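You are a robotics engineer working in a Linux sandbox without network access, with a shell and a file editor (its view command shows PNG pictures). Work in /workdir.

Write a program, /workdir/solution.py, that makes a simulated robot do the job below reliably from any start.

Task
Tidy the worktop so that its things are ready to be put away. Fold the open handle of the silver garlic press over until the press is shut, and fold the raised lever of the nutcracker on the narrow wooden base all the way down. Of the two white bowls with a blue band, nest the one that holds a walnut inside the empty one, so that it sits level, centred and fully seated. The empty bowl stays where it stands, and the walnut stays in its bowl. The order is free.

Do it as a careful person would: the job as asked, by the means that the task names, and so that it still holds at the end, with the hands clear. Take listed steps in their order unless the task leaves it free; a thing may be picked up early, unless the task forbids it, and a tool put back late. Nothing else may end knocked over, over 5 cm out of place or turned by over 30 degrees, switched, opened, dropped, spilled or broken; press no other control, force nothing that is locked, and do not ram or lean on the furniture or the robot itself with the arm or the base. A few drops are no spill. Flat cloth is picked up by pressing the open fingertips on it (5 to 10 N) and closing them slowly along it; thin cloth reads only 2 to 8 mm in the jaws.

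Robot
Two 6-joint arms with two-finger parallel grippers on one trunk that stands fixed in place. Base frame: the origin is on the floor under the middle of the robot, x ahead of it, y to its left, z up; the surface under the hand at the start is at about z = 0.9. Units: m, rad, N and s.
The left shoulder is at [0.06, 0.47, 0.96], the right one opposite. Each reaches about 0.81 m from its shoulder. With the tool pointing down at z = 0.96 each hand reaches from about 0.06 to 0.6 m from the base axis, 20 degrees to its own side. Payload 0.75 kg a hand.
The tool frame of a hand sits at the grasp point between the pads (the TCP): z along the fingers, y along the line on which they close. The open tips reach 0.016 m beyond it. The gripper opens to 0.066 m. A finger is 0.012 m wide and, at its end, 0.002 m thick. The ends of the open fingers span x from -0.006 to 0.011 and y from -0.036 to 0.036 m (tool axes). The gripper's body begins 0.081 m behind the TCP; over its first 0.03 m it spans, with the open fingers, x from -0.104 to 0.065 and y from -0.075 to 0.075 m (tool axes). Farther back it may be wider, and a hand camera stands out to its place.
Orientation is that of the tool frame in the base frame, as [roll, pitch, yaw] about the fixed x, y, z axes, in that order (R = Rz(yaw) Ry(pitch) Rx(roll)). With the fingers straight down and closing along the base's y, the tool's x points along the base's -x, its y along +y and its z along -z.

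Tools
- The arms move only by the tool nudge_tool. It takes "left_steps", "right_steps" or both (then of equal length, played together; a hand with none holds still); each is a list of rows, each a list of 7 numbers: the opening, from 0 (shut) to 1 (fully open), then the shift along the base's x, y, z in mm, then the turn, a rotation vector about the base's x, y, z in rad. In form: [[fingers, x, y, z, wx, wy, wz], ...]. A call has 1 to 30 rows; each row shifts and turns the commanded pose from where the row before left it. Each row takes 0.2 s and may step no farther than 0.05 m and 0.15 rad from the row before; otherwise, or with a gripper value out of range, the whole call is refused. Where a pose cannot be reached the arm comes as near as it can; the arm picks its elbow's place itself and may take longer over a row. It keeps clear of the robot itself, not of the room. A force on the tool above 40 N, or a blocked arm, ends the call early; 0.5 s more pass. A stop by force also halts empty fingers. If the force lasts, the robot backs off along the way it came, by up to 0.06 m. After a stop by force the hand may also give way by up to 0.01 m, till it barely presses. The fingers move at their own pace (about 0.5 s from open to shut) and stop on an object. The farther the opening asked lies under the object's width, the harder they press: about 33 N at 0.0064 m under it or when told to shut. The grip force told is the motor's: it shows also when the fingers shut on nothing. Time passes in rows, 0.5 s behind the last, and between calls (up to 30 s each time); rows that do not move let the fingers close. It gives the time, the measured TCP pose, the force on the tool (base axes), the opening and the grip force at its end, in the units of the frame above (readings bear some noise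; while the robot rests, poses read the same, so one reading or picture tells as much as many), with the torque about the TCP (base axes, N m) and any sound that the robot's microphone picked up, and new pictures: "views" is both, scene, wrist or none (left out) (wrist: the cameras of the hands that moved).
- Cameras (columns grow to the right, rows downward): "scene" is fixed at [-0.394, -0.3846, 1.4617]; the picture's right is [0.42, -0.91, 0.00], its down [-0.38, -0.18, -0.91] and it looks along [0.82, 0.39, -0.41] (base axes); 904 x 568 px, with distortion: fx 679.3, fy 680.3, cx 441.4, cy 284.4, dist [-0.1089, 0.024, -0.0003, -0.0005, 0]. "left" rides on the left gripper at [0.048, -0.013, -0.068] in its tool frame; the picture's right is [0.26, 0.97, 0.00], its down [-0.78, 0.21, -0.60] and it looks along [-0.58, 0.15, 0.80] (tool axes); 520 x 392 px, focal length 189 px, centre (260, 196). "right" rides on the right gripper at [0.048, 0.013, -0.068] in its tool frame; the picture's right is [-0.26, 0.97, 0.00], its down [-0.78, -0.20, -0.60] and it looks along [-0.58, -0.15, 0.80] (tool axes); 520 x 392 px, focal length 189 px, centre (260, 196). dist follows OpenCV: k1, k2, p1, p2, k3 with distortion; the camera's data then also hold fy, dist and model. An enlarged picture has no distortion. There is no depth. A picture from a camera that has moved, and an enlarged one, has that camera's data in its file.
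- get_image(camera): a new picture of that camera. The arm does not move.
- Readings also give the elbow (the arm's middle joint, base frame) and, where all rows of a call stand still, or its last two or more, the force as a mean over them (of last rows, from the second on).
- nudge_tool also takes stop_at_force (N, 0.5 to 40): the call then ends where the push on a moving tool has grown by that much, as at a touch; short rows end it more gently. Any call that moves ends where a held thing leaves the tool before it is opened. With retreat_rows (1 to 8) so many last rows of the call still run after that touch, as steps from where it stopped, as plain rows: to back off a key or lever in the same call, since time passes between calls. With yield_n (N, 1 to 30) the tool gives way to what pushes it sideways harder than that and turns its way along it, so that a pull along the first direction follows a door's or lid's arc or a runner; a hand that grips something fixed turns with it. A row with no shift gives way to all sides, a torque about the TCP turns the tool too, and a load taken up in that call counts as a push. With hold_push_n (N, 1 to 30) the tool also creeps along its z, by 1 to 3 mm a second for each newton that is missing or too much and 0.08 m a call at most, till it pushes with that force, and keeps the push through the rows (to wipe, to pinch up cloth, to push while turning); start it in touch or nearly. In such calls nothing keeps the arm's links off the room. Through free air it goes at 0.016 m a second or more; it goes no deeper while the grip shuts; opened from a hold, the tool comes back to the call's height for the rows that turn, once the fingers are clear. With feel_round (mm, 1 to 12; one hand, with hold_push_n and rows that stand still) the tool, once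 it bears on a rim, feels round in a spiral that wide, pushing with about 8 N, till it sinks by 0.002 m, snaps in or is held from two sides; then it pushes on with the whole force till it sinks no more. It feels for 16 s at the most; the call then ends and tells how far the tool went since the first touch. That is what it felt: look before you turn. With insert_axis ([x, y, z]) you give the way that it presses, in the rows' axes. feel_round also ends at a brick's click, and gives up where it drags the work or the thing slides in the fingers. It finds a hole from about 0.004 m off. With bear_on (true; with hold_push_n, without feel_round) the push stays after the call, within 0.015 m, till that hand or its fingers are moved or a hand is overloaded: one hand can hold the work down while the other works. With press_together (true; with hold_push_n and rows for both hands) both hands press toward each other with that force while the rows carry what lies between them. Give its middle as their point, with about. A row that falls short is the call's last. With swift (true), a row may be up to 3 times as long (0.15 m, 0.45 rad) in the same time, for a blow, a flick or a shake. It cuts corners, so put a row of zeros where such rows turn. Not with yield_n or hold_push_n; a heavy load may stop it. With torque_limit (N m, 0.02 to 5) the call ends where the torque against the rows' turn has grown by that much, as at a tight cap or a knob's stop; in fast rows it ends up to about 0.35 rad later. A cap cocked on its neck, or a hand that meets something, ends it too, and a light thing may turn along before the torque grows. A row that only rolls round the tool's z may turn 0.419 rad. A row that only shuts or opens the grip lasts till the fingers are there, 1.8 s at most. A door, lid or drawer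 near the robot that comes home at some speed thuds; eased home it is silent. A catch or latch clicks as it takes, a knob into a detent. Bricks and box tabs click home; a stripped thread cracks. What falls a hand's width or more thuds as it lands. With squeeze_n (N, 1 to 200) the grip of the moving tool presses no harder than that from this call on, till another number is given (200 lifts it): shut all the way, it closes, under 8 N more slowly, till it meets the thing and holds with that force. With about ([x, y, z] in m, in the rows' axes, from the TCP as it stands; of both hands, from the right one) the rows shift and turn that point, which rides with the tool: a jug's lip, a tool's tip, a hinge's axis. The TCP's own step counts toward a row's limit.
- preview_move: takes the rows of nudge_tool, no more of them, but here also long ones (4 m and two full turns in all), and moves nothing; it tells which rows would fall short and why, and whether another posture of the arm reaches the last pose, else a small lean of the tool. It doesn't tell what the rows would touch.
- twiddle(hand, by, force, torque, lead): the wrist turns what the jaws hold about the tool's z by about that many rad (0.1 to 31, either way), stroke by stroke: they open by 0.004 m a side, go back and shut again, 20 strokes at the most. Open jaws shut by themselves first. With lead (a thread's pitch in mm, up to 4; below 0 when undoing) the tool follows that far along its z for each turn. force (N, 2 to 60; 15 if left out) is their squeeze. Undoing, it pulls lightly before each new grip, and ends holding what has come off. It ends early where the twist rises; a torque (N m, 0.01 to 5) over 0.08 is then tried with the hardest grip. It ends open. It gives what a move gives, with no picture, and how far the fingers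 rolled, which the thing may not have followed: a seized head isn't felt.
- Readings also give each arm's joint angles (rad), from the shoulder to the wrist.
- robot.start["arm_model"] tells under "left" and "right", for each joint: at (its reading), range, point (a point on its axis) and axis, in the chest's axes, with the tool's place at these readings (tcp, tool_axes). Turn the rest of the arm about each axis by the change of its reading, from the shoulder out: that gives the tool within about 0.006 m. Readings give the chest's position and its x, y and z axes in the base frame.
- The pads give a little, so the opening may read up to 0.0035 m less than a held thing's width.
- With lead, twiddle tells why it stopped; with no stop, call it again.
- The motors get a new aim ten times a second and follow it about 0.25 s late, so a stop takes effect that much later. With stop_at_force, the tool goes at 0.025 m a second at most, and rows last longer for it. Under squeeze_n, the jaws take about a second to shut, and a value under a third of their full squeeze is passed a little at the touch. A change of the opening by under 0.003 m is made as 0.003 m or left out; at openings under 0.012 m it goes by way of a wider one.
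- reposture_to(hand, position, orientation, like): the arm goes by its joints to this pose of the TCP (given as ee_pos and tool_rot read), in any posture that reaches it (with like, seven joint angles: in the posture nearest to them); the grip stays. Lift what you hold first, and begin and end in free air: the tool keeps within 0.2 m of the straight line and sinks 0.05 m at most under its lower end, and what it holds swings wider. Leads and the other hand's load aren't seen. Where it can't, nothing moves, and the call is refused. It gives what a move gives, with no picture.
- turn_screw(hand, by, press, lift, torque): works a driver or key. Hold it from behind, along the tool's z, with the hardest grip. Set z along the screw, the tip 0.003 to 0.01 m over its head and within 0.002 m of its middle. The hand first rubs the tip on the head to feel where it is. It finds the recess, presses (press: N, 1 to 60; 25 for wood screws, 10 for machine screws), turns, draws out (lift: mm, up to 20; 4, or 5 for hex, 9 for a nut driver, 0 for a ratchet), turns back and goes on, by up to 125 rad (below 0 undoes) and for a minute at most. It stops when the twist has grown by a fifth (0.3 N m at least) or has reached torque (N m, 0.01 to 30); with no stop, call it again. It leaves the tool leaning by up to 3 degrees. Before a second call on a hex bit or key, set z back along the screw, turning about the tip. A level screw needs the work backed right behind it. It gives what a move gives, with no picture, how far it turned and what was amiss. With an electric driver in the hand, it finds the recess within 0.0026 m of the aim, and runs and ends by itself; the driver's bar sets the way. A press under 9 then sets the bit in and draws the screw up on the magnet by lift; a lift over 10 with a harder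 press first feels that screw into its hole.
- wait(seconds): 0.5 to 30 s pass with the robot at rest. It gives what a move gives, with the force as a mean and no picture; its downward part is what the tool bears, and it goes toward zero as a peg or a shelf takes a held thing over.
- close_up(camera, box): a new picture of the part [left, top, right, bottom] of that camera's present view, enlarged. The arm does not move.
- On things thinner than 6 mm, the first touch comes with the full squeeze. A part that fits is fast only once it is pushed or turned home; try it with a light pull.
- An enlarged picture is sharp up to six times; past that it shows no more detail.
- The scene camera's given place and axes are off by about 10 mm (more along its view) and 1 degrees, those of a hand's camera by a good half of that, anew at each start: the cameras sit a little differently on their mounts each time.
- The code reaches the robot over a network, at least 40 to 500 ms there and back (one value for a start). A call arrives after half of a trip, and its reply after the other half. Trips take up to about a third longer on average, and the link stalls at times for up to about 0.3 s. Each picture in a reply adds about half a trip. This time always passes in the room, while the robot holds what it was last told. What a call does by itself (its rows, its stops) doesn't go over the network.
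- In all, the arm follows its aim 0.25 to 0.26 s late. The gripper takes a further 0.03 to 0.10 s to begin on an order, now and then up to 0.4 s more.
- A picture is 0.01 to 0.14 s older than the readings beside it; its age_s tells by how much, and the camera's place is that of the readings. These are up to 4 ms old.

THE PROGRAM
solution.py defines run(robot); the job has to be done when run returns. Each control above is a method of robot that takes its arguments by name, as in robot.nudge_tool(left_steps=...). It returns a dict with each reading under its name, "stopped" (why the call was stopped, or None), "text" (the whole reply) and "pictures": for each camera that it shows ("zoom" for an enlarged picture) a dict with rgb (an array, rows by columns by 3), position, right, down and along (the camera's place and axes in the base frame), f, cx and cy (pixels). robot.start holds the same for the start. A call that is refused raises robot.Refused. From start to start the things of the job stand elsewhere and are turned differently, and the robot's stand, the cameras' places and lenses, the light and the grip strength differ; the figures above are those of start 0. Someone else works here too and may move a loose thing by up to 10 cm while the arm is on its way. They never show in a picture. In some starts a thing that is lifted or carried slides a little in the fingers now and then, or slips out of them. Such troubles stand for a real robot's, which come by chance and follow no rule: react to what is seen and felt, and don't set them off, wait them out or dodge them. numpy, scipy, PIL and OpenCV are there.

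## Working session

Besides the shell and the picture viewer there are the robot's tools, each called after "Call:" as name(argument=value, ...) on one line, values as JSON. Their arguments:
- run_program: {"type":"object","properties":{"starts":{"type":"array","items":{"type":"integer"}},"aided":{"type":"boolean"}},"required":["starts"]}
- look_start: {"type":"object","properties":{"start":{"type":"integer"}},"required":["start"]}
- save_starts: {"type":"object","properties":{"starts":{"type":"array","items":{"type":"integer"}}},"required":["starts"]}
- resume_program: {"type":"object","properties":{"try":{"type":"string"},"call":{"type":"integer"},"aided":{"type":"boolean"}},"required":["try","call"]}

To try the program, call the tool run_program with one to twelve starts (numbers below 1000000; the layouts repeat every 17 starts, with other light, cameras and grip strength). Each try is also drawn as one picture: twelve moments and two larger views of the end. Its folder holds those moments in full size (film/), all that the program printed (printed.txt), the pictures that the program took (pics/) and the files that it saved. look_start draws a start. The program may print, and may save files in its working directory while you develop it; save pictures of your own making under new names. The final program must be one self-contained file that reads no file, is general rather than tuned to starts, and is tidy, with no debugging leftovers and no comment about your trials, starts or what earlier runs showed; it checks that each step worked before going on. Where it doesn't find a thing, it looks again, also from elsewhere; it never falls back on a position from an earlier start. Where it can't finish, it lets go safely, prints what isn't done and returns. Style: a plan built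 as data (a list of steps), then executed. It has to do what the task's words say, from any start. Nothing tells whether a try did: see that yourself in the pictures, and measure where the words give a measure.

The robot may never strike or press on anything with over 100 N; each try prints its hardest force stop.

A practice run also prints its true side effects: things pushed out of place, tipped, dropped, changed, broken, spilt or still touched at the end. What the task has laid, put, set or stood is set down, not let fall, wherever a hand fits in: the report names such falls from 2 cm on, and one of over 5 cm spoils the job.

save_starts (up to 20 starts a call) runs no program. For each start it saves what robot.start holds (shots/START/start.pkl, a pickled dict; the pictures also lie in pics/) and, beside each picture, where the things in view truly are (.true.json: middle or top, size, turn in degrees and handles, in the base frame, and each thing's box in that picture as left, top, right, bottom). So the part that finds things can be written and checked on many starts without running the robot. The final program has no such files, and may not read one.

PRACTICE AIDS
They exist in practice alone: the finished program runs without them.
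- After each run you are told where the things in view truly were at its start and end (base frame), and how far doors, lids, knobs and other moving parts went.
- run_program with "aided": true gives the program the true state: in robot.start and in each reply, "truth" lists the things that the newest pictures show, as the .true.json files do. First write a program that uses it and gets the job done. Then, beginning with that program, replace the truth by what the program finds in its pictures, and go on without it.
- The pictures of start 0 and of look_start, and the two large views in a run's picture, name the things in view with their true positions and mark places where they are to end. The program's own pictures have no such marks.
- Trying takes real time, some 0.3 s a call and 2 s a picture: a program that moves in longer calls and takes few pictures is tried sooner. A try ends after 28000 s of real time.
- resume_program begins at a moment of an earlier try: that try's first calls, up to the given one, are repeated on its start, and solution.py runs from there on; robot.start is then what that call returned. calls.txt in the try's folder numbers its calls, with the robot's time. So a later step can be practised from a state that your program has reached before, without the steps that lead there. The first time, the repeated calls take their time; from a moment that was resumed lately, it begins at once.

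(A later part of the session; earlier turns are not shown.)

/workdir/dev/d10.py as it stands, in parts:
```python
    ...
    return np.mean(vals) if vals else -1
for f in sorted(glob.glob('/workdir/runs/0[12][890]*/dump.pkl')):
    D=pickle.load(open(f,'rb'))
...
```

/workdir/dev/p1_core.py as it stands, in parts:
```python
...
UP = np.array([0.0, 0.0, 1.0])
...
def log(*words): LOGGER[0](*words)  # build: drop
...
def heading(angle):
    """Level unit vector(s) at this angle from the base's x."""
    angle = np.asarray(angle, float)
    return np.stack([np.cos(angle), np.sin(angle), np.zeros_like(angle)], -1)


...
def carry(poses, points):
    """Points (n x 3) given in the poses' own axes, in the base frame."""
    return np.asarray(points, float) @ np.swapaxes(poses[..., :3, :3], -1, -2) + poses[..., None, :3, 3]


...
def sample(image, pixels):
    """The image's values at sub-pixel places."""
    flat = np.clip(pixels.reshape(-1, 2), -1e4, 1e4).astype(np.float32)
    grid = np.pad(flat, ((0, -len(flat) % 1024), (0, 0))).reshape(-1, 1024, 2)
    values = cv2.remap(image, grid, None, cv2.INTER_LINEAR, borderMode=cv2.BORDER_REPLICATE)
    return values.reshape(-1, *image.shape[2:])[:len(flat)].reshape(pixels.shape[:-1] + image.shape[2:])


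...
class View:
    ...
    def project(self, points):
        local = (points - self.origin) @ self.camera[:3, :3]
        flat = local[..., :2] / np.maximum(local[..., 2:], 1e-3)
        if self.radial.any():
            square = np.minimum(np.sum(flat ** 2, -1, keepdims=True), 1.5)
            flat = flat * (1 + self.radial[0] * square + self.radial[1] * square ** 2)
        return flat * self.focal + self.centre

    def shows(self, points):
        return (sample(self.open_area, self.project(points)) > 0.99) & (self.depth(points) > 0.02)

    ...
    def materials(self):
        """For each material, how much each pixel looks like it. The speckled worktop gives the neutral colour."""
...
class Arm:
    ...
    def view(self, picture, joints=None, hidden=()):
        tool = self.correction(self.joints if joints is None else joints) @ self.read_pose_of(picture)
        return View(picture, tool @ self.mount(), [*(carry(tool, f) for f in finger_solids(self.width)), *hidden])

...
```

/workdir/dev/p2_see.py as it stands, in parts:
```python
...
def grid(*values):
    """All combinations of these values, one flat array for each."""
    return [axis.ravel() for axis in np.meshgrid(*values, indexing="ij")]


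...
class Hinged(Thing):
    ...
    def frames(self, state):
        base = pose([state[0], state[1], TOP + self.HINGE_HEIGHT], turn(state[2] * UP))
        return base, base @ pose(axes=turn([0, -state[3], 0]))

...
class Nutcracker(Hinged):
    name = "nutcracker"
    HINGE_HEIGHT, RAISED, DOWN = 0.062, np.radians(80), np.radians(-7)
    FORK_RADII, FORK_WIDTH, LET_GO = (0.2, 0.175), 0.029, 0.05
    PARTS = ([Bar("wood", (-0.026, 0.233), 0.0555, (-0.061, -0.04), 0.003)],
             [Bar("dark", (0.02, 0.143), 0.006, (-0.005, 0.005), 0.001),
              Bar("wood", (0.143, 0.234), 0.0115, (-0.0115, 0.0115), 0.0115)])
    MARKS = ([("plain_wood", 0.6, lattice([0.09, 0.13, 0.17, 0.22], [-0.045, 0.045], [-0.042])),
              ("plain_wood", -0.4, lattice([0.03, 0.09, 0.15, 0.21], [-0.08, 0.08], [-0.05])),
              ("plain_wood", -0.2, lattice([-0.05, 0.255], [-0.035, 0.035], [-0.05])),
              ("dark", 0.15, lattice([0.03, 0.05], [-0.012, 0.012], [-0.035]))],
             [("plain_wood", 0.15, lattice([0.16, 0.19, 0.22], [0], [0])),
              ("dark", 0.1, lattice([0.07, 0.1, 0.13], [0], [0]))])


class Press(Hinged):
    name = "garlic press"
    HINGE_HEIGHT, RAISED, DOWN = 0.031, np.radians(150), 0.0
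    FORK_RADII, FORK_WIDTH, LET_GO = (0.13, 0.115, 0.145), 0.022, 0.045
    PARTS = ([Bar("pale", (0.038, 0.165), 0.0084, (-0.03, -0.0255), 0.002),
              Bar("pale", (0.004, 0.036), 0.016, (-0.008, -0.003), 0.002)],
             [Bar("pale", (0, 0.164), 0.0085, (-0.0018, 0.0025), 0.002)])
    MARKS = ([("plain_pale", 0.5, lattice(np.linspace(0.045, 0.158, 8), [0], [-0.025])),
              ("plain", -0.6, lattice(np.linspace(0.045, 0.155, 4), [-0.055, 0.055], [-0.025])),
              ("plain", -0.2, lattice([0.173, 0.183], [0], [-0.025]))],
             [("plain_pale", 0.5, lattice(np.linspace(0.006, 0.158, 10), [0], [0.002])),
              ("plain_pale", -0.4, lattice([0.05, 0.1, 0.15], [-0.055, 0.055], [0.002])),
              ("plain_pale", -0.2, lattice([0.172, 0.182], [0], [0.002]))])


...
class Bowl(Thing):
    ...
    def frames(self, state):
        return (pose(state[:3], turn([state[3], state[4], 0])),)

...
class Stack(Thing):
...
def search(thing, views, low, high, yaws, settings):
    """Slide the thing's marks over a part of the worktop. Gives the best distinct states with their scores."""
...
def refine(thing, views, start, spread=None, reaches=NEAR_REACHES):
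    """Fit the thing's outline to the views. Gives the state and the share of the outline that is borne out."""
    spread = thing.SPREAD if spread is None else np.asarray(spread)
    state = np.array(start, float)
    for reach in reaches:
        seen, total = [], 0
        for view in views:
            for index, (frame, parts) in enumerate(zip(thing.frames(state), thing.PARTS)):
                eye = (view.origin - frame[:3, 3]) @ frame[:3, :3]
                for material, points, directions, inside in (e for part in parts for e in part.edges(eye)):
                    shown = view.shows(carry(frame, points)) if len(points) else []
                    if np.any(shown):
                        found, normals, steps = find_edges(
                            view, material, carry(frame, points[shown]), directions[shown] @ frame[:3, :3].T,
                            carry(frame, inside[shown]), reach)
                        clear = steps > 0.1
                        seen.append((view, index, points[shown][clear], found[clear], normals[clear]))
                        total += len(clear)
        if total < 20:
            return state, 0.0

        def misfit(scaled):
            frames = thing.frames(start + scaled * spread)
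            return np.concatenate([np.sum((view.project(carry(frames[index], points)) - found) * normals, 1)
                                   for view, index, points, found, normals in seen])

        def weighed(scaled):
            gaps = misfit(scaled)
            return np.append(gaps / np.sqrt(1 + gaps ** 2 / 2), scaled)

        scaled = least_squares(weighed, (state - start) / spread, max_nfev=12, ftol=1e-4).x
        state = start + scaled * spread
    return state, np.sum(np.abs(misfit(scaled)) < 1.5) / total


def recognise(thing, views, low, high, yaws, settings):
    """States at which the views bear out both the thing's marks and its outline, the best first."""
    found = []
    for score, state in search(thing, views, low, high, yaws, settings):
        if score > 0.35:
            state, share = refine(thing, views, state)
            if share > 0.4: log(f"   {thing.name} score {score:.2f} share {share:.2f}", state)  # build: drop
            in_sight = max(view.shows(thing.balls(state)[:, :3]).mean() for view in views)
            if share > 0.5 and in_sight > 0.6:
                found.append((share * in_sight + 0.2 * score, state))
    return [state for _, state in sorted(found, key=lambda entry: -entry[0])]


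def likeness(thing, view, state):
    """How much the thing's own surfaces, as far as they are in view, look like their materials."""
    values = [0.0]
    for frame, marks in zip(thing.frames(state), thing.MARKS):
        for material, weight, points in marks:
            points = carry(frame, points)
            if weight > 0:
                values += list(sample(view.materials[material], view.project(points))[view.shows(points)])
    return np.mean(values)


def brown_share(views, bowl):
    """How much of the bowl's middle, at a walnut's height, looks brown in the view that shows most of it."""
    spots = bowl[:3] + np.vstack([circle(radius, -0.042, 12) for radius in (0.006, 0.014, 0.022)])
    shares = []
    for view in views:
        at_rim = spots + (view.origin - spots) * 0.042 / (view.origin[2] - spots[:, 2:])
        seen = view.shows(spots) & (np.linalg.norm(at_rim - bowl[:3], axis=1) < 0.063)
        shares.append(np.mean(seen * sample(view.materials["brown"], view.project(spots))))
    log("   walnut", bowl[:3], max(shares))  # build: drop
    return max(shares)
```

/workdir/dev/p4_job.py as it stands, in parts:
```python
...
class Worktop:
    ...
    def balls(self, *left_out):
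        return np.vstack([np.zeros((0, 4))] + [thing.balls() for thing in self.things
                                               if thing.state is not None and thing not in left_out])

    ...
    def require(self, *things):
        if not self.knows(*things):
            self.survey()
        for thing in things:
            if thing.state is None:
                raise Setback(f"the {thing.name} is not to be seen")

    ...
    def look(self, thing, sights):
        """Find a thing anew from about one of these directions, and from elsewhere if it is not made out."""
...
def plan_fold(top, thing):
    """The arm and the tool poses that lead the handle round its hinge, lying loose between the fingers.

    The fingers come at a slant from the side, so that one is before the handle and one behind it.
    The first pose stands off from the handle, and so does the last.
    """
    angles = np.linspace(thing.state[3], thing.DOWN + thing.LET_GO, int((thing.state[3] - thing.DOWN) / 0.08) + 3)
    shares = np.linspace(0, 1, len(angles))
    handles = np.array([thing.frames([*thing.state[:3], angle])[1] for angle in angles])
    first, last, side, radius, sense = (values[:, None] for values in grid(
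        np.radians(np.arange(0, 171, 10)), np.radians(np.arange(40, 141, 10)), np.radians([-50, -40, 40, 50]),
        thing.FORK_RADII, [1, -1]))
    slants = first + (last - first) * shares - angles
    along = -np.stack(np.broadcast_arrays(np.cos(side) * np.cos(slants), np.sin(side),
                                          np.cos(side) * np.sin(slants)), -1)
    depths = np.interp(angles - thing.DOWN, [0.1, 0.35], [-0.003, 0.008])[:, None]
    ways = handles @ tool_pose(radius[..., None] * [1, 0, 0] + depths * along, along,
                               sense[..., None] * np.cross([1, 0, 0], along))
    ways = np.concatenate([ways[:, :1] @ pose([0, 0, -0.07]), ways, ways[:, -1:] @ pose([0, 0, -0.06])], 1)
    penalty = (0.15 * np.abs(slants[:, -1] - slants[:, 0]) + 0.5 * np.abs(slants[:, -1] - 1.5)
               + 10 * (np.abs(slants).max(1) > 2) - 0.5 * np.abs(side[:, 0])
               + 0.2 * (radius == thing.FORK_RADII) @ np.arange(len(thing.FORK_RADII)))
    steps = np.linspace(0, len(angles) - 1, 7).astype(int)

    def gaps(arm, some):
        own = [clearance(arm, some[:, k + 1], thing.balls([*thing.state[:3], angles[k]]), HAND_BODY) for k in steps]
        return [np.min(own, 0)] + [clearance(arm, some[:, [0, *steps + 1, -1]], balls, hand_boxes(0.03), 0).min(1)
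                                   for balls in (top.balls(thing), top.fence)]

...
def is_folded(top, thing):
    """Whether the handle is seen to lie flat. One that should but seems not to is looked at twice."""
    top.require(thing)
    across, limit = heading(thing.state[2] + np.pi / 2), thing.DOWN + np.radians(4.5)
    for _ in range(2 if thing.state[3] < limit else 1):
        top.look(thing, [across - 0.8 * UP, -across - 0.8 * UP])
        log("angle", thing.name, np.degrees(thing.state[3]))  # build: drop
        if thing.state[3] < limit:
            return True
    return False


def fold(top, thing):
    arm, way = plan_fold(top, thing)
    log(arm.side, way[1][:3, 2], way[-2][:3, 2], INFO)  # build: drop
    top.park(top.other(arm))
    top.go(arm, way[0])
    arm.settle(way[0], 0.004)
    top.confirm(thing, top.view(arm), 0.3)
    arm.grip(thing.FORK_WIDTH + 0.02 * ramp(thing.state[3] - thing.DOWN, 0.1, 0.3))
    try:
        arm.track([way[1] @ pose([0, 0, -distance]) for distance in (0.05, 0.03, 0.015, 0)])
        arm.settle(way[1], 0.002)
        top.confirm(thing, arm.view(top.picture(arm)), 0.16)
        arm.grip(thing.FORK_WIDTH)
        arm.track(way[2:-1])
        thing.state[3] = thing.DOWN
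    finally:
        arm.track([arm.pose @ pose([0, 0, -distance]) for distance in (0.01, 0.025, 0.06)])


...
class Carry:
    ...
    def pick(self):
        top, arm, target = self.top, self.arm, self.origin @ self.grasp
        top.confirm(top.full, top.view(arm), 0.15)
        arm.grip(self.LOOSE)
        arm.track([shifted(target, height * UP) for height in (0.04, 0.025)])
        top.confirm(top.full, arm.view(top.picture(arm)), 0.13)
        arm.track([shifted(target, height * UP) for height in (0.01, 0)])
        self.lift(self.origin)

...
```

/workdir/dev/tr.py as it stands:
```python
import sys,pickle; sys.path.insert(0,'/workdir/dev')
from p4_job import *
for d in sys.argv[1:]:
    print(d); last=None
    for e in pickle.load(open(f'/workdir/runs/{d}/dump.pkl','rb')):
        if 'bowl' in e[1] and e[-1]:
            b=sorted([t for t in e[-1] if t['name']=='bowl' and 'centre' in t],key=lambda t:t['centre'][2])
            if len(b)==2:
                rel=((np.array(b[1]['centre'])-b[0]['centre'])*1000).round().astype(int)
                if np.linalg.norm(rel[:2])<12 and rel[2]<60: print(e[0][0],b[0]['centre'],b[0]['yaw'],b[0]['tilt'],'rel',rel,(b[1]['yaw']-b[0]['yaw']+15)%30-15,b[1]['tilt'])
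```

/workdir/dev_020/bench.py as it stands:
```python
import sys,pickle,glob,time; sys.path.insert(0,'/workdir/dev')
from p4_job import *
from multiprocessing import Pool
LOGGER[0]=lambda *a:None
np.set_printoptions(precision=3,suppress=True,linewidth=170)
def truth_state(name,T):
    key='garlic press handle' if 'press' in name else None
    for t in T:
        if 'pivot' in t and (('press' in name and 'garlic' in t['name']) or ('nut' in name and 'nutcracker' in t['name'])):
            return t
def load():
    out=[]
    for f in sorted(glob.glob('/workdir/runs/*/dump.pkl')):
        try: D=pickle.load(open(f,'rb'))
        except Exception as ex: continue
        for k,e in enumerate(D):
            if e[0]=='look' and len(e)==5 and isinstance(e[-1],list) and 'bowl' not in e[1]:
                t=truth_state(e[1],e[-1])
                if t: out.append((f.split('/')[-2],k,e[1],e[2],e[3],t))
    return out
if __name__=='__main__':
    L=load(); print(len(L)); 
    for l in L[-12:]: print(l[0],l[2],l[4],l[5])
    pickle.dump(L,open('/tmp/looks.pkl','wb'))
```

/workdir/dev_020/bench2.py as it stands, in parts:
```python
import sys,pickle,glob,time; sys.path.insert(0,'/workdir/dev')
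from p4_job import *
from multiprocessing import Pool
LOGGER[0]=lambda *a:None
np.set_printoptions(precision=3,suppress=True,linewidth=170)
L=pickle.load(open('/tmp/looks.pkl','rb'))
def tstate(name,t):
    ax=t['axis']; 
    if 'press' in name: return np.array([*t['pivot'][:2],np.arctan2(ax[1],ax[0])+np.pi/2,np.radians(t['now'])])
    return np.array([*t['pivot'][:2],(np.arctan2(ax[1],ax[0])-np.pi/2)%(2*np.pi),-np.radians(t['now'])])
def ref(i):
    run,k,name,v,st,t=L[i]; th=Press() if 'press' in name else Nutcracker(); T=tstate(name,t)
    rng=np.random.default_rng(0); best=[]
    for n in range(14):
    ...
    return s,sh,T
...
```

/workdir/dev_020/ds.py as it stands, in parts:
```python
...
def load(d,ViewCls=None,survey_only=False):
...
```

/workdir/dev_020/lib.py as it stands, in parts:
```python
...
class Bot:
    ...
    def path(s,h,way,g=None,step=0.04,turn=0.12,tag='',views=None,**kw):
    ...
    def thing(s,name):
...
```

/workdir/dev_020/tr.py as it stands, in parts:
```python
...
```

View /workdir/m.png

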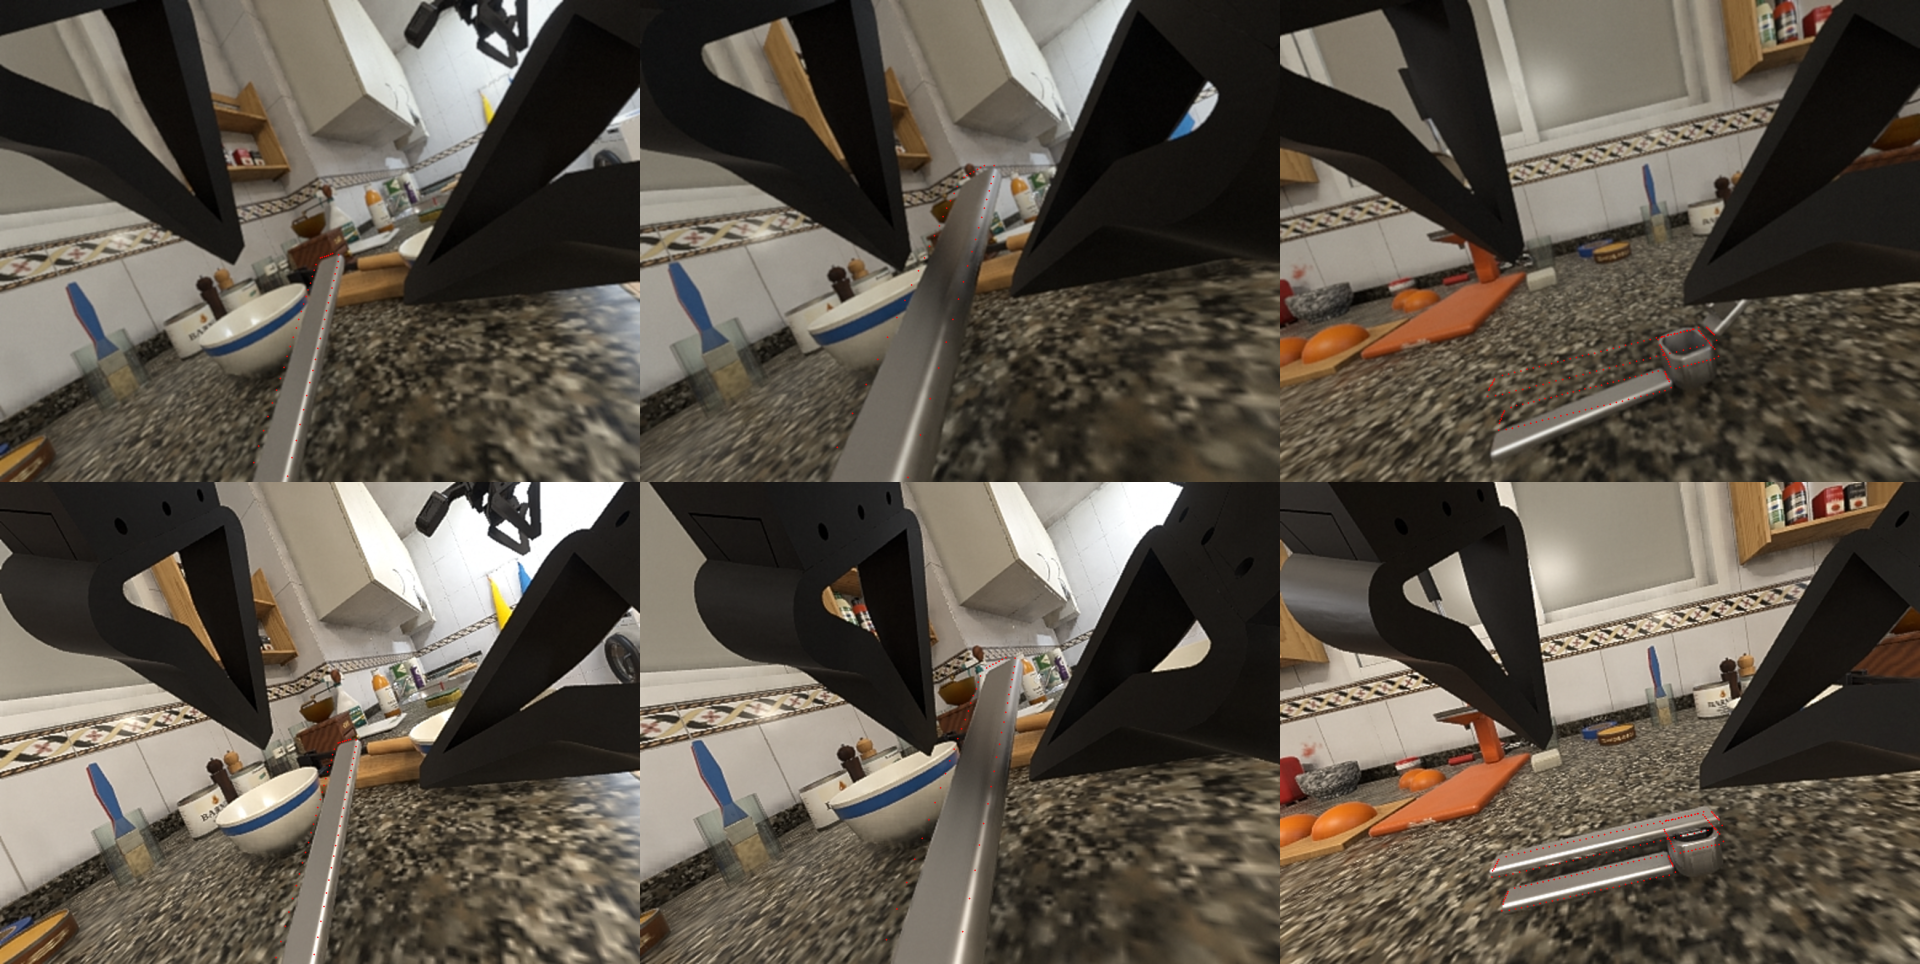

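```bash
cd /workdir && cat dev/plans.py
```

```text
import sys,glob,pickle,json,time; sys.path.insert(0,'/workdir/dev')
from p4_job import *
import p4_job
np.set_printoptions(precision=2,suppress=True,linewidth=170)
E=[(.631,-.101),(.669,-.145),(.655,-.052),(.511,.035),(.64,-.103),(.509,-.003),(.592,.149),(.651,.14),(.51,-.02),(.64,.06),(.57,-.06),(.61,-.11),(.575,.15),(.52,.02),(.61,.145),(.569,.036),(.687,.086)]
def world(k):
    class R: start=pickle.load(open(f'/workdir/shots/{k}/start.pkl','rb'))
    T=json.load(open(f'/workdir/shots/{k}/pics/000_scene.true.json'))['things']; B=np.array([t for t in T if t['name']=='bowl' and 'centre' in t][0]['centre'][:2])
    top=Worktop(R); top.full.state=np.r_[B,.971,0,0]; top.empty.state=np.r_[E[k],.971,0,0]
    top.nutcracker.state=np.r_[B+[.306,-.065],np.pi,Nutcracker.RAISED]; top.press.state=np.r_[B+[.063,.3],np.pi/2,Press.RAISED]
    top.fence_in()
    K=[t['centre'] for f in glob.glob(f'/workdir/shots/{k}/pics/*.true.json') for t in json.load(open(f))['things'] if t['name']=='coffee mill crank'][0]
    top.mill=np.array([[*K[:2],1.11,.02],[K[0]+.07,K[1]+.012,1.06,.05],[K[0]+.07,K[1]+.012,.96,.075]])
    return top
if __name__=='__main__':
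  np.set_printoptions(precision=3)
  for k in range(17):
    top=world(k); t=time.time(); print(k,end=' ')
    for th in(top.nutcracker,top.press):
        try: a,w=plan_fold(top,th); print(a.side[0],w[1][:3,2].round(1),INFO[0],'mill %.3f'%clearance(a,w,top.mill,floor=0).min() if th is top.nutcracker else '',end=' | ')
        except Setback as e: print('NONE',end=' | ')
        th.state[3]=th.DOWN
    p=plan_pick(top,top.full.state[:3],top.empty.state[:3]+[0,0,.018]); print(p and p[0].side[0],*INFO,"%.1f"%(time.time()-t))
```

```bash
cd /workdir && python3 - <<'E'
s=open('dev/p4_job.py').read()
old=s[s.index('    first, last, side, radius, sense ='):s.index('    depths = np.interp(')]
new='''    first, last, pair, hand, radius, sense = (values[:, None] for values in grid(
        np.radians(np.arange(0, 171, 10)), np.radians(np.arange(40, 141, 10)), np.arange(len(thing.FORK_LEANS)),
        [1, -1], thing.FORK_RADII, [1, -1]))
    slants = first + (last - first) * shares - angles
    leans = np.radians([np.interp(shares, [0.4, 0.9], ends) for ends in thing.FORK_LEANS])[pair[:, 0]]
    along = -np.stack([np.cos(leans) * np.cos(slants), hand * np.sin(leans), np.cos(leans) * np.sin(slants)], -1)
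'''
s=s.replace(old,new)
s=s.replace("- 0.5 * np.abs(side[:, 0])","- 0.5 * leans.mean(1)")
s=s.replace('''    The fingers come at a slant from the side, so that one is before the handle and one behind it.
''','''    The fingers lean in from the side, so that one is before the handle and one behind it. The more they lean,
    the less they push the thing aside, but the lower the hand comes at the end.
''')
open('dev/p4_job.py','w').write(s)
s=open('dev/p2_see.py').read()
s=s.replace('''    FORK_RADII, FORK_WIDTH, LET_GO = (0.2, 0.175), 0.029, 0.05
''','''    FORK_RADII, FORK_LEANS, FORK_WIDTH, LET_GO = (0.2, 0.175), [(40, 40), (50, 50)], 0.029, 0.05
''')
s=s.replace('''    FORK_RADII, FORK_WIDTH, LET_GO = (0.13, 0.115, 0.145), 0.022, 0.045
''','''    FORK_RADII, FORK_LEANS, FORK_WIDTH, LET_GO = (0.13, 0.115, 0.145), [(60, 50), (60, 40), (52, 45)], 0.022, 0.045
''')
open('dev/p2_see.py','w').write(s)
E
sed -i "s/print(a.side\[0\],w\[1\]\[:3,2\].round(1),INFO/print(a.side[0],w[1][:3,2].round(2),w[-2][:3,2].round(2),INFO/" dev/plans.py; python3 dev/plans.py | cut -d'|' -f2,3
```

```text
 l [ 0.79 -0.4  -0.47] [ 0.71 -0.   -0.71] [0.754 0.021 0.077 0.178]  | r [0.898 0.047 0.034 0.047] [218.  60.] 2.6
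 l [ 0.87 -0.38 -0.32] [ 0.64 -0.13 -0.75] [0.824 0.026 0.065 0.144]  | r [0.735 0.039 0.033 0.047] [268.   0.] 2.1
 l [ 0.87 -0.09 -0.49] [ 0.77 -0.   -0.64] [1.    0.026 0.048 0.183]  | r [0.605 0.033 0.023 0.033] [170. -15.] 1.8
 l [ 0.87 -0.17 -0.47] [ 0.77 -0.   -0.64] [0.96  0.026 0.053 0.183]  | r [0.933 0.047 0.033 0.047] [248.  45.] 1.7
 l [ 0.87 -0.17 -0.47] [ 0.77 -0.   -0.64] [1.    0.026 0.056 0.183]  | r [0.81  0.047 0.033 0.047] [171. -15.] 1.7
 l [ 0.87  0.17 -0.47] [ 0.77 -0.   -0.64] [1.    0.027 0.025 0.183]  | r [0.908 0.045 0.044 0.047] [277.   0.] 1.7
 l [ 0.87  0.17 -0.47] [ 0.64  0.13 -0.75] [1.    0.027 0.025 0.179]  | l [1.    0.047 0.044 0.047] [82.  0.] 1.6
 l [ 0.87  0.09 -0.49] [ 0.77 -0.   -0.64] [1.    0.027 0.033 0.183]  | l [0.871 0.033 0.023 0.033] [179.  30.] 1.6
 l [ 0.87  0.17 -0.47] [ 0.64 -0.   -0.77] [1.    0.026 0.025 0.172]  | r [1.    0.047 0.044 0.047] [277.   0.] 1.5
 l [ 0.87  0.17 -0.47] [ 0.64  0.13 -0.75] [1.    0.027 0.025 0.179]  | l [0.795 0.033 0.024 0.033] [90.  0.] 1.6
 l [ 0.79 -0.47 -0.4 ] [ 0.71 -0.   -0.71] [0.765 0.018 0.009 0.17 ]  | r [0.847 0.047 0.044 0.047] [172.   0.] 1.6
 l [ 0.79 -0.31 -0.53] [ 0.71 -0.   -0.71] [1.    0.024 0.075 0.178]  | r [1.    0.041 0.033 0.047] [238.  30.] 1.8
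 l [ 0.87  0.17 -0.47] [ 0.64 -0.   -0.77] [1.    0.026 0.025 0.172]  | l [0.963 0.046 0.033 0.047] [61. 45.] 2.3
 l [ 0.87  0.17 -0.47] [ 0.77 -0.   -0.64] [1.    0.027 0.025 0.183]  | r [0.982 0.047 0.033 0.047] [258.  30.] 2.0
 l [ 0.87  0.17 -0.47] [ 0.77 -0.   -0.64] [1.    0.027 0.025 0.183]  | l [0.777 0.047 0.033 0.047] [178.  15.] 2.3
 l [ 0.87  0.09 -0.49] [ 0.77 -0.   -0.64] [0.981 0.027 0.033 0.183]  | l [0.672 0.047 0.033 0.047] [61.  0.] 1.9
 l [ 0.87  0.17 -0.47] [ 0.64 -0.   -0.77] [0.897 0.026 0.025 0.172]  | l [0.486 0.033 0.024 0.033] [90.  0.] 1.9
```

```bash
cd /workdir && python3 - <<'E'
s=open('dev/p2_see.py').read()
s=s.replace('''    """Fit the thing's outline to the views. Gives the state and the share of the outline that is borne out."""
''','''    """Fit the thing's outline to the views. Gives the state and the share of the outline that is borne out.

    Of parts that move against each other, the one with the lowest share counts, provided that it is in view.
    """
''')
s=s.replace("        seen, total = [], 0\n","        seen, totals = [], np.zeros(len(thing.PARTS))\n")
s=s.replace("                        total += len(clear)\n        if total < 20:","                        totals[index] += len(clear)\n        if totals.max() < 20:")
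s=s.replace('''    return state, np.sum(np.abs(misfit(scaled)) < 1.5) / total
''','''    owners = np.concatenate([np.full(len(points), index) for _, index, points, _, _ in seen])
    met = np.bincount(owners[np.abs(misfit(scaled)) < 1.5], minlength=len(totals))
    return state, np.min(met[totals >= 20] / totals[totals >= 20])
''')
open('dev/p2_see.py','w').write(s)
E
python3 dev/bench.py | head -1; python3 dev/bench2.py | awk '{print $2,$3,$5}' | sort | awk '{k=$1" "$2; a[k]=a[k]" "$3} END{for(k in a) print k,a[k]}'; python3 dev/bench3.py 0
```

```text
127
nutcra -7  0.47 0.48 0.51 0.52 0.53 0.53 0.53 0.55 0.56 0.56 0.56 0.57 0.57 0.58 0.59 0.59 0.59 0.60 0.60 0.60 0.60 0.62 0.62 0.63 0.63 0.65 0.66 0.68 0.68 0.68 0.72
nutcra 80  0.68 0.72 0.74 0.75 0.76 0.78 0.80 0.80 0.80 0.81 0.81 0.81 0.83 0.83 0.83 0.83 0.83 0.84 0.84 0.85 0.85 0.85 0.85 0.86 0.86 0.88 0.88
   
garlic 150  0.62 0.70 0.71 0.74 0.76 0.77 0.78 0.78 0.78 0.79 0.79 0.80 0.82 0.83 0.84 0.84 0.84 0.85 0.85 0.86 0.86 0.87 0.88 0.89 0.89 0.90 0.91 0.91
garlic -0  0.52 0.59 0.62 0.63 0.64 0.65 0.66 0.67 0.67 0.68 0.68 0.69 0.70 0.72 0.72 0.73 0.74 0.74 0.74 0.75 0.75 0.75 0.75 0.75 0.75 0.75 0.75 0.75 0.77 0.78 0.78 0.78 0.78 0.78 0.78 0.79 0.82 0.82 0.83 0.83 0.88
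018_start143 3 nutcra   -7 ref share 0.51 None
019_start125 8 garlic   -0 ref share 0.64 ('8.6', array([-0.4,  8.5, -0.1, -0.1]))
020_start136 3 nutcra   -7 ref share 0.47 None
020_start138 9 garlic   -0 ref share 0.82 None
020_start140 3 nutcra   -7 ref share 0.53 None
020_start148 8 garlic   -0 ref share 0.62 ('13.3', array([-0.8, 13.3,  0.3,  0.1]))
020_start148 10 garlic   -0 ref share 0.52 ('20.6', array([  0.5, -20.7,  -0.5,  -0.1]))
020_start148 11 garlic   -0 ref share 0.82 ('6.4', array([-3.1,  5.1, -1.4, -3. ]))
021_start140 3 nutcra   -7 ref share 0.48 None
022_start154 7 garlic  150 ref share 0.91 None
bad 10 of 127 time 1.256306893826772
```

```bash
cd /workdir && cat > dev/bench4.py <<'E'
import sys,pickle; sys.path.insert(0,'/workdir/dev')
from p4_job import *
from collections import defaultdict
np.set_printoptions(precision=2,suppress=True,linewidth=200)
L=pickle.load(open('/tmp/looks.pkl','rb')); R=pickle.load(open('/tmp/refs.pkl','rb'))
def lik(th,v,s):
    o=[]
    for fr,ms in zip(th.frames(s),th.MARKS):
        vals=[0.]
        for m,w,p in ms:
            if w>0: P=carry(fr,p); vals+=list(sample(v.materials[m],v.project(P))[v.shows(P)])
        o.append(np.mean(vals))
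    return o
A=defaultdict(list)
for l,r in zip(L,R):
    th=Press() if 'press' in l[2] else Nutcracker(); v=l[3]; up=r[2][3]>1
    A[l[2],'true',up].append((r[1],*lik(th,v,r[0])))
    for ang in ([th.DOWN] if up else [th.DOWN+.5,th.RAISED]):
        s=r[0].copy(); s[3]=ang; s,sh=refine(th,[v],s)
        A[l[2],'false',up].append((sh,*lik(th,v,s)))
    for k in ('materials','grey','open_area'): v.__dict__.pop(k,None)
for k in sorted(A):
    a=np.array(A[k]); q=lambda x:np.percentile(x,[0,10,50,90,100])
    print(k,'share',q(a[:,0]),'base',q(a[:,1]),'handle',q(a[:,2]),'prod',q(a[:,0]*a[:,1:].min(1)))
E
python3 dev/bench4.py
```

```text
('garlic press', 'false', np.False_) share [0.09 0.15 0.29 0.74 0.82] base [0.13 0.71 0.87 0.89 0.89] handle [0.   0.   0.   0.17 0.36] prod [0.   0.   0.   0.05 0.26]
('garlic press', 'false', np.True_) share [0.24 0.25 0.35 0.42 0.49] base [0.8  0.83 0.89 0.89 0.89] handle [0.01 0.04 0.07 0.11 0.18] prod [0.   0.01 0.03 0.04 0.06]
('garlic press', 'true', np.False_) share [0.52 0.64 0.75 0.82 0.88] base [0.17 0.73 0.86 0.89 0.89] handle [0.38 0.86 0.91 0.91 0.91] prod [0.14 0.5  0.62 0.67 0.75]
('garlic press', 'true', np.True_) share [0.62 0.73 0.83 0.89 0.91] base [0.79 0.84 0.89 0.89 0.89] handle [0.46 0.73 0.76 0.89 0.89] prod [0.42 0.54 0.63 0.74 0.77]
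('nutcracker', 'false', np.False_) share [0.01 0.11 0.25 0.82 0.87] base [0.69 0.78 0.88 0.9  0.91] handle [0.   0.   0.06 0.22 0.28] prod [0.   0.   0.01 0.06 0.12]
('nutcracker', 'false', np.True_) share [0.01 0.05 0.08 0.13 0.18] base [0.82 0.84 0.86 0.88 0.89] handle [0.43 0.5  0.55 0.56 0.57] prod [0.01 0.03 0.04 0.07 0.09]
('nutcracker', 'true', np.False_) share [0.47 0.52 0.59 0.68 0.72] base [0.69 0.78 0.87 0.9  0.91] handle [0.58 0.65 0.74 0.78 0.79] prod [0.32 0.37 0.43 0.48 0.51]
('nutcracker', 'true', np.True_) share [0.68 0.74 0.83 0.86 0.88] base [0.83 0.84 0.86 0.88 0.89] handle [0.7  0.8  0.82 0.85 0.85] prod [0.55 0.6  0.66 0.72 0.75]
```

```bash
cd /workdir && python3 - <<'E'
s=open('dev/p2_see.py').read()
old=s[s.index('def recognise('):s.index('def brown_share')]
new='''def likeness(thing, view, state):
    """How much the part to be handled, as far as it is in view, looks like its materials."""
    values = [0.0]
    for material, weight, points in thing.MARKS[-1]:
        points = carry(thing.frames(state)[-1], points)
        if weight > 0:
            values += list(sample(view.materials[material], view.project(points))[view.shows(points)])
    return np.mean(values)


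def recognise(thing, views, low, high, yaws, settings):
    """States at which the views bear out both the thing's surfaces and its outline, the best first."""
    found = []
    for score, state in search(thing, views, low, high, yaws, settings):
        if score > 0.35:
            state, share = refine(thing, views, state)
            centres = thing.balls(state)[:, :3]
            support = share * max(view.shows(centres).mean() * likeness(thing, view, state) for view in views)
            if share > 0.4: log(f"   {thing.name} score {score:.2f} share {share:.2f} support {support:.2f}", state)  # build: drop
            if share > 0.4 and support > 0.22:
                found.append((share + support, state))
    return [state for _, state in sorted(found, key=lambda entry: -entry[0])]


'''
s=s.replace(old,new)
open('dev/p2_see.py','w').write(s)
s=open('dev/p4_job.py').read()
old=s[s.index('    """Whether the handle is seen to lie flat. One'):s.index('def fold(top, thing):')]
new='''    top.require(thing)
    across = heading(thing.state[2] + np.pi / 2)
    top.look(thing, [across - 0.8 * UP, -across - 0.8 * UP])
    log("angle", thing.name, np.degrees(thing.state[3]))  # build: drop
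    return thing.state[3] < thing.DOWN + np.radians(4.5)


'''
s=s.replace(old,new)
s=s.replace("        thing.state[3] = thing.DOWN\n","")
open('dev/p4_job.py','w').write(s)
E
sed -i "s#0\[12\]\[890\]\*#02[012]*#" dev/d10.py; python3 dev/bench3.py 0; python3 dev/d10.py | grep -A1 product
```

```text
019_start125 8 garlic   -0 ref share 0.64 ('8.6', array([-0.4,  8.5, -0.1, -0.1]))
020_start138 9 garlic   -0 ref share 0.82 ('7.5', array([ 0.8, -7.4, -0.1, -0.2]))
020_start148 8 garlic   -0 ref share 0.62 ('13.3', array([-0.8, 13.3,  0.3,  0.1]))
020_start148 10 garlic   -0 ref share 0.52 ('20.6', array([  0.5, -20.7,  -0.5,  -0.1]))
020_start148 11 garlic   -0 ref share 0.82 None
021_start148 4 garlic  150 ref share 0.89 ('7.5', array([ 1.5, -7.5,  0.7, -0.6]))
022_start154 7 garlic  150 ref share 0.91 ('10.3', array([  0.2,   0.1,   0.1, -16. ]))
bad 7 of 127 time 1.5981892196141734
   product [0.32 0.35 0.39 0.39 0.4  0.42 0.44 0.49] 
    moved [0.03 0.03 0.03 0.02 0.01 0.01 0.01 0.01 0.01 0.01 0.   0.   0.   0.  ]
--
   product [0.12 0.13 0.17 0.17 0.21 0.23 0.26 0.3 ] 
    moved [0.1  0.04 0.03 0.03 0.02 0.02 0.02 0.01 0.01 0.01 0.01 0.01 0.01 0.01]
--
   product [0.   0.44 0.44 0.46 0.47 0.48 0.49 0.51 0.56] 
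    moved [0.25 0.19 0.17 0.14 0.05 0.04 0.03 0.03 0.03 0.02 0.02 0.01 0.01 0.01]
--
   product [0.02 0.05 0.14 0.17 0.27 0.31 0.36 0.37 0.38] 
    moved [0.14 0.09 0.09 0.08 0.08 0.04 0.02 0.02 0.02 0.02 0.01 0.01 0.01 0.01]
--
   product [0.31 0.37 0.38 0.38 0.4  0.42 0.43 0.44] 
    moved [0.07 0.05 0.04 0.03 0.03 0.03 0.03 0.03 0.03 0.03 0.02 0.02 0.02 0.02]
--
   product [0.25 0.33 0.33 0.34 0.39 0.4  0.41 0.41] 
    moved [0.18 0.17 0.17 0.16 0.15 0.14 0.07 0.07 0.07 0.06 0.03 0.03 0.03 0.03]
--
   product [0.32 0.37 0.37 0.37 0.39 0.4  0.43 0.47 0.47 0.5  0.51 0.58] 
    moved [0.05 0.05 0.04 0.03 0.03 0.03 0.03 0.02 0.02 0.01 0.01 0.01 0.01 0.01]
--
   product [0.1  0.13 0.17 0.17 0.17 0.18 0.2  0.2  0.21 0.23 0.24 0.28] 
    moved [0.07 0.04 0.04 0.03 0.03 0.03 0.02 0.02 0.02 0.02 0.01 0.01 0.01 0.01]
--
   product [0.43 0.45 0.47 0.47 0.5  0.5  0.51 0.53 0.56 0.59 0.6  0.66] 
    moved [0.2  0.19 0.19 0.15 0.14 0.07 0.07 0.07 0.06 0.05 0.04 0.04 0.04 0.03]
--
   product [0.12 0.16 0.2  0.2  0.21 0.23 0.29 0.31 0.31 0.33 0.34 0.38] 
    moved [0.22 0.17 0.17 0.16 0.12 0.11 0.11 0.11 0.11 0.08 0.06 0.05 0.05 0.05]
--
   product [0.33 0.35 0.38 0.38 0.38 0.38 0.39 0.4  0.4  0.41 0.42 0.44 0.44] 
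    moved [0.08 0.07 0.06 0.06 0.05 0.05 0.04 0.04 0.04 0.04 0.04 0.03 0.03 0.03]
--
   product [0.26 0.27 0.3  0.31 0.31 0.34 0.34 0.37 0.39 0.39 0.4  0.42 0.42] 
    moved [0.23 0.22 0.21 0.2  0.17 0.14 0.14 0.14 0.13 0.11 0.1  0.09 0.09 0.08]
```

```bash
cd /workdir && sed -i 's/top.confirm(thing, top.view(arm), 0.3)/top.confirm(thing, top.view(arm), 0.22)/; s/top.confirm(thing, arm.view(top.picture(arm)), 0.16)/top.confirm(thing, arm.view(top.picture(arm)), 0.06)/; s/top.confirm(top.full, top.view(arm), 0.15)/top.confirm(top.full, top.view(arm), 0.18)/; s/top.confirm(top.full, arm.view(top.picture(arm)), 0.13)/top.confirm(top.full, arm.view(top.picture(arm)), 0.16)/' dev/p4_job.py; grep -v score runs/022_start155/log.txt | tail -32 | cut -c1-130; python3 dev/tr.py 022_start155; grep -v score runs/022_start152/log.txt | tail -40 | head -24| cut -c1-130
```

```text
[185s #76] confirm garlic press share 0.31 moved 1.9
[259s #118] angle garlic press 0.8792801717257868
[270s #121] right [array([0.582, 0.033, 0.023, 0.033]), array([170., -15.])]
[282s #125]    empty [ 0.658 -0.051  0.972] 0.97 rel [-285.058 -145.212   -0.654] [0.025 0.202]
[282s #126] confirm bowl with the walnut share 0.40 moved 0.7
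[287s #130] confirm bowl with the walnut share 0.30 moved 2.0
[292s #133] width 0.0057
[300s #137]    empty [ 0.658 -0.051  0.972] 0.98 rel [-153.317  -77.269   16.115] [-1.031  0.285]
[306s #139] watch [-0.712 -3.199 -6.549] 0.92 w 0.005
[306s #139]    empty [ 0.659 -0.051  0.972] 0.95 rel [-0.282 -7.099 47.996] [-0.278  0.962]
[308s #141] watch [ 3.501 -4.687 -1.104] 0.96 w 0.005
[308s #141]    empty [ 0.659 -0.051  0.972] 0.95 rel [ 5.442 -4.23  75.371] [-0.298 -0.816]
[310s #143] watch [-1.431  0.916 -0.453] 0.93 w 0.005
[310s #143]    empty [ 0.659 -0.051  0.972] 0.95 rel [-0.501  3.039 58.406] [0.156 0.545]
[312s #145] watch [ 0.936  0.131 -0.912] 0.94 w 0.005
[312s #145]    empty [ 0.659 -0.051  0.972] 0.94 rel [ 1.469 -0.642 42.63 ] [-0.316  0.027]
[314s #147] watch [-0.302  0.247  0.181] 0.94 w 0.005
[314s #147]    empty [ 0.659 -0.051  0.972] 0.95 rel [-0.021 -0.088 42.221] [ 0.272 -0.025]
[333s #164] stack [ 0.654 -0.046  0.969] rise 20.8 share 0.96 [ 1.438 -2.763]
[333s #164] twist [ 0.787 -1.5  ]
[338s #167] width 0.0032
[342s #171] watch [  2.136   4.246 -12.534] 0.99 w 0.0035
[342s #171]    empty [ 0.65  -0.036  0.969] 0.93 rel [10.317 -6.687 45.412] [2.616 5.038]
[345s #173] watch [-1.117  1.601 -0.079] 0.98 w 0.0035
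[345s #173]    empty [ 0.651 -0.037  0.969] 0.95 rel [ 1.46   0.16  33.535] [-0.576  0.253]
[347s #175] watch [ 0.382 -0.897 -0.107] 0.98 w 0.0035
[347s #175]    empty [ 0.65  -0.037  0.969] 0.95 rel [ 0.536  0.101 38.432] [-0.063  0.429]
[357s #184] stack [ 0.65  -0.036  0.97 ] rise 18.9 share 0.96 [-0.551 -1.088]
[373s #192] stack [ 0.65  -0.033  0.971] rise 18.7 share 0.79 [-0.07   0.058]
[373s #192]    walnut [ 0.65  -0.033  0.99 ] 0.0
[379s #194]    walnut [ 0.651 -0.034  0.988] 0.1388889
[384s #195] cpu 41.466111294
022_start155
w [0.661, -0.043, 0.935] 71.0 0 rel [-3 -5 49] 3.0 2
w [0.661, -0.043, 0.935] 71.0 0 rel [-3  5 46] 4.0 1
w [0.661, -0.043, 0.935] 72.0 0 rel [-4  6 45] 2.0 2
w [0.655, -0.036, 0.935] 75.0 0 rel [ 1  0 20] 0.0 2
w [0.651, -0.026, 0.935] 79.0 0 rel [ 5 -3 46] 0.0 7
w [0.651, -0.026, 0.935] 79.0 0 rel [ 0  0 33] 0.0 1
w [0.651, -0.026, 0.935] 79.0 0 rel [-1  1 38] -1.0 2
w [0.651, -0.026, 0.935] 79.0 0 rel [ 0  0 18] 0.0 0
l [0.651, -0.026, 0.935] 79.0 0 rel [ 0  0 18] 0.0 0
l [0.651, -0.026, 0.935] 79.0 0 rel [ 0  0 18] 0.0 0
[45s #23]    walnut [ 0.329 -0.111  0.971] 0.49360964
[70s #25] angle nutcracker 80.32229025370229
[70s #25] right [ 0.673  0.633 -0.383] [ 0.142  0.641 -0.754] [array([0.975, 0.024, 0.026, 0.008])]
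[84s #28] confirm nutcracker share 0.60 moved 1.2
[99s #37] confirm nutcracker share 0.26 moved 1.0
[162s #66] angle nutcracker -7.530387509931242
[175s #69] angle garlic press 150.1926251950872
[175s #69] left [ 0.771  0.202 -0.604] [ 0.768  0.093 -0.633] [array([0.825, 0.022, 0.031, 0.177])]
[191s #72] confirm garlic press share 0.56 moved 2.5
[202s #78] confirm garlic press share 0.36 moved 4.5
[284s #119] angle garlic press 1.2730919225179056
[295s #122] left [array([0.441, 0.033, 0.024, 0.033]), array([90.,  0.])]
[315s #126]    empty [0.691 0.083 0.973] 0.99 rel [-360.066 -192.862   -2.254] [-0.322 -0.062]
[315s #127] confirm bowl with the walnut share 0.40 moved 1.5
[322s #131] confirm bowl with the walnut share 0.39 moved 2.6
[335s #138] width 0.0062
[342s #142]    empty [0.691 0.083 0.973] 0.99 rel [-301.594 -161.699   31.509] [-1.706 -0.345]
[348s #144]    empty [0.691 0.083 0.973] 0.98 rel [-145.73   -80.713   38.52 ] [-2.304  0.084]
[352s #145] STOPPED stopped in row 8 (left hand): the held thing left the tool; the commanded pose is now the measured one
[359s #149] SETBACK stopped in row 8 (left hand): the held thing left the tool; the commanded pose is now the measured one
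[383s #157] left [array([0.397, 0.033, 0.023, 0.033]), array([209.,  15.])]
[396s #161]    empty [0.693 0.085 0.973] 0.99 rel [-137.578  -13.687   -1.518] [-0.114  0.024]
[396s #162] confirm bowl with the walnut share 0.33 moved 0.8
[404s #166] confirm bowl with the walnut share 0.26 moved 1.2
```

```bash
cd /workdir && cat > dev/d13.py <<'E'
import sys,pickle; sys.path.insert(0,'/workdir/dev')
import numpy as np
np.set_printoptions(precision=1,suppress=True,linewidth=170)
R=pickle.load(open(f'/workdir/runs/{sys.argv[1]}/rec.pkl','rb')); p0=None
for n,k,r in R:
    if int(sys.argv[2])<=n<=int(sys.argv[3]):
        s='right' if 'right_steps' in k else 'left'; p=np.array(r[s+'_ee_pos'])*1000; p0=p if p0 is None else p0
        print(n,len(k[s+'_steps']),np.sum(k[s+'_steps'],0)[1:4],p-p0,r[s+'_grip_width'],r[s+'_contact_force'],r['stopped'] or '')
E
python3 dev/d13.py 022_start155 144 172; grep -h -B1 -A1 "watch" runs/022*/log.txt | grep -A1 -B1 "watch" | grep empty | awk '{$3="";print}' | cut -c1-110 | awk 'BEGIN{FS="rel"} {print $2}' | grep -A1 "\[ *-\?1[0-9][0-9]\.\|\[.* -\?1[0-9][0-9]\." 
```

```text
144 3 [ 2.3 -6.4 -0.8] [0. 0. 0.] 0.005 [25.6, 15.2, -3.6] 
146 3 [-4.2  4.1 -2.7] [-0.8  0.6 -0.4] 0.005 [29.5, 17.1, -0.4] 
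148 2 [ 0.  0. -4.] [-1.2  0.6 -1.2] 0.005 [29.0, 17.3, -1.1] 
149 2 [ 0.  0. -4.] [-1.3  0.5 -2.5] 0.005 [26.7, 16.1, -0.2] 
150 2 [ 0.  0. -4.] [-1.9  0.3 -6.3] 0.0047 [25.4, 14.9, -0.1] 
151 2 [ 0.  0. -4.] [ -2.6   0.1 -10.8] 0.0047 [25.9, 15.7, -1.1] 
152 2 [ 0.  0. -4.] [ -2.7   0.2 -11.9] 0.0047 [23.7, 13.7, -1.3] 
153 2 [ 0.  0. -4.] [ -2.9  -0.3 -14.9] 0.0047 [21.9, 13.5, -1.6] 
154 2 [ 0.  0. -4.] [ -3.3  -0.5 -17.8] 0.0047 [22.3, 13.2, -1.2] 
155 2 [ 0.  0. -4.] [ -3.7  -0.8 -21.3] 0.0047 [21.1, 11.9, -1.4] 
156 2 [ 0.  0. -4.] [ -3.9  -0.7 -22.6] 0.0047 [19.6, 10.5, -1.0] 
157 2 [ 0.  0. -4.] [ -3.6  -0.8 -23.6] 0.0047 [18.6, 10.7, -0.6] 
158 2 [ 0.  0. -4.] [ -4.   -1.  -26.2] 0.0047 [12.1, 6.7, -1.1] 
159 2 [ 0.  0. -4.] [ -3.9  -1.2 -27. ] 0.0047 [15.9, 6.7, 0.8] 
160 2 [ 0.  0. -4.] [ -4.3  -1.3 -30.1] 0.0047 [16.9, 10.2, 2.4] 
161 2 [ 0.  0. -4.] [ -4.2  -1.2 -30.4] 0.0047 [14.4, 7.6, 2.5] 
162 2 [0. 0. 3.] [ -4.4  -1.1 -30.6] 0.0045 [4.3, 1.5, -1.7] 
163 1 [0. 0. 0.] [ -5.5  -0.2 -30.9] 0.0278 [8.5, 4.4, -1.9] 
165 4 [ 1.   4.2 -0.7] [ -5.9   2.3 -19.6] 0.0278 [-22.1, -16.0, -2.8] 
166 3 [-0.4  0.7 -8.7] [ -5.1   4.  -22.4] 0.0278 [6.3, 2.6, 5.6] 
167 1 [0. 0. 0.] [ -4.3   2.8 -23.9] 0.0032 [-0.8, -1.6, 4.0] 
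168 4 [-1.9  0.8 26.7] [ -7.3   2.9 -20.6] 0.0032 [-15.3, -10.4, -8.7] 
169 5 [ 2.9 -2.8 31.7] [-5.4  6.3  2.2] 0.0035 [-13.2, -5.3, -9.6] 
170 4 [ 2.5 -0.6 11.1] [-2.1  5.7 12.3] 0.0035 [-12.8, -7.7, -10.4] 
172 5 [-11.8   6.7 -10.5] [-10.5  12.1  -6.7] 0.0035 [29.0, 17.9, -2.7] 
 [-152.927 -88.791 24.562] [-0.068 1.3 ]
 [-3.345 -1.76 61.217] [-1.552 0.346]
--
 [-151.465 -69.741 30.244] [-0.148 0.229]
 [-4.191 1.471 62.159] [-2.122 -0.895]
--
 [-153.317 -77.269 16.115] [-1.031 0.285]
 [-0.282 -7.099 47.996] [-0.278 0.962]
--
 [-151.334 -64.497 27.667] [-0.665 0.298]
 [ 5.604 5.112 64.534] [ 3.276 -0.909]
--
 [-119.663 -111.367 32.608] [-0.223 0.124]
 [ 1.222 0.456 70.95 ] [-1.882 -1.272]
```

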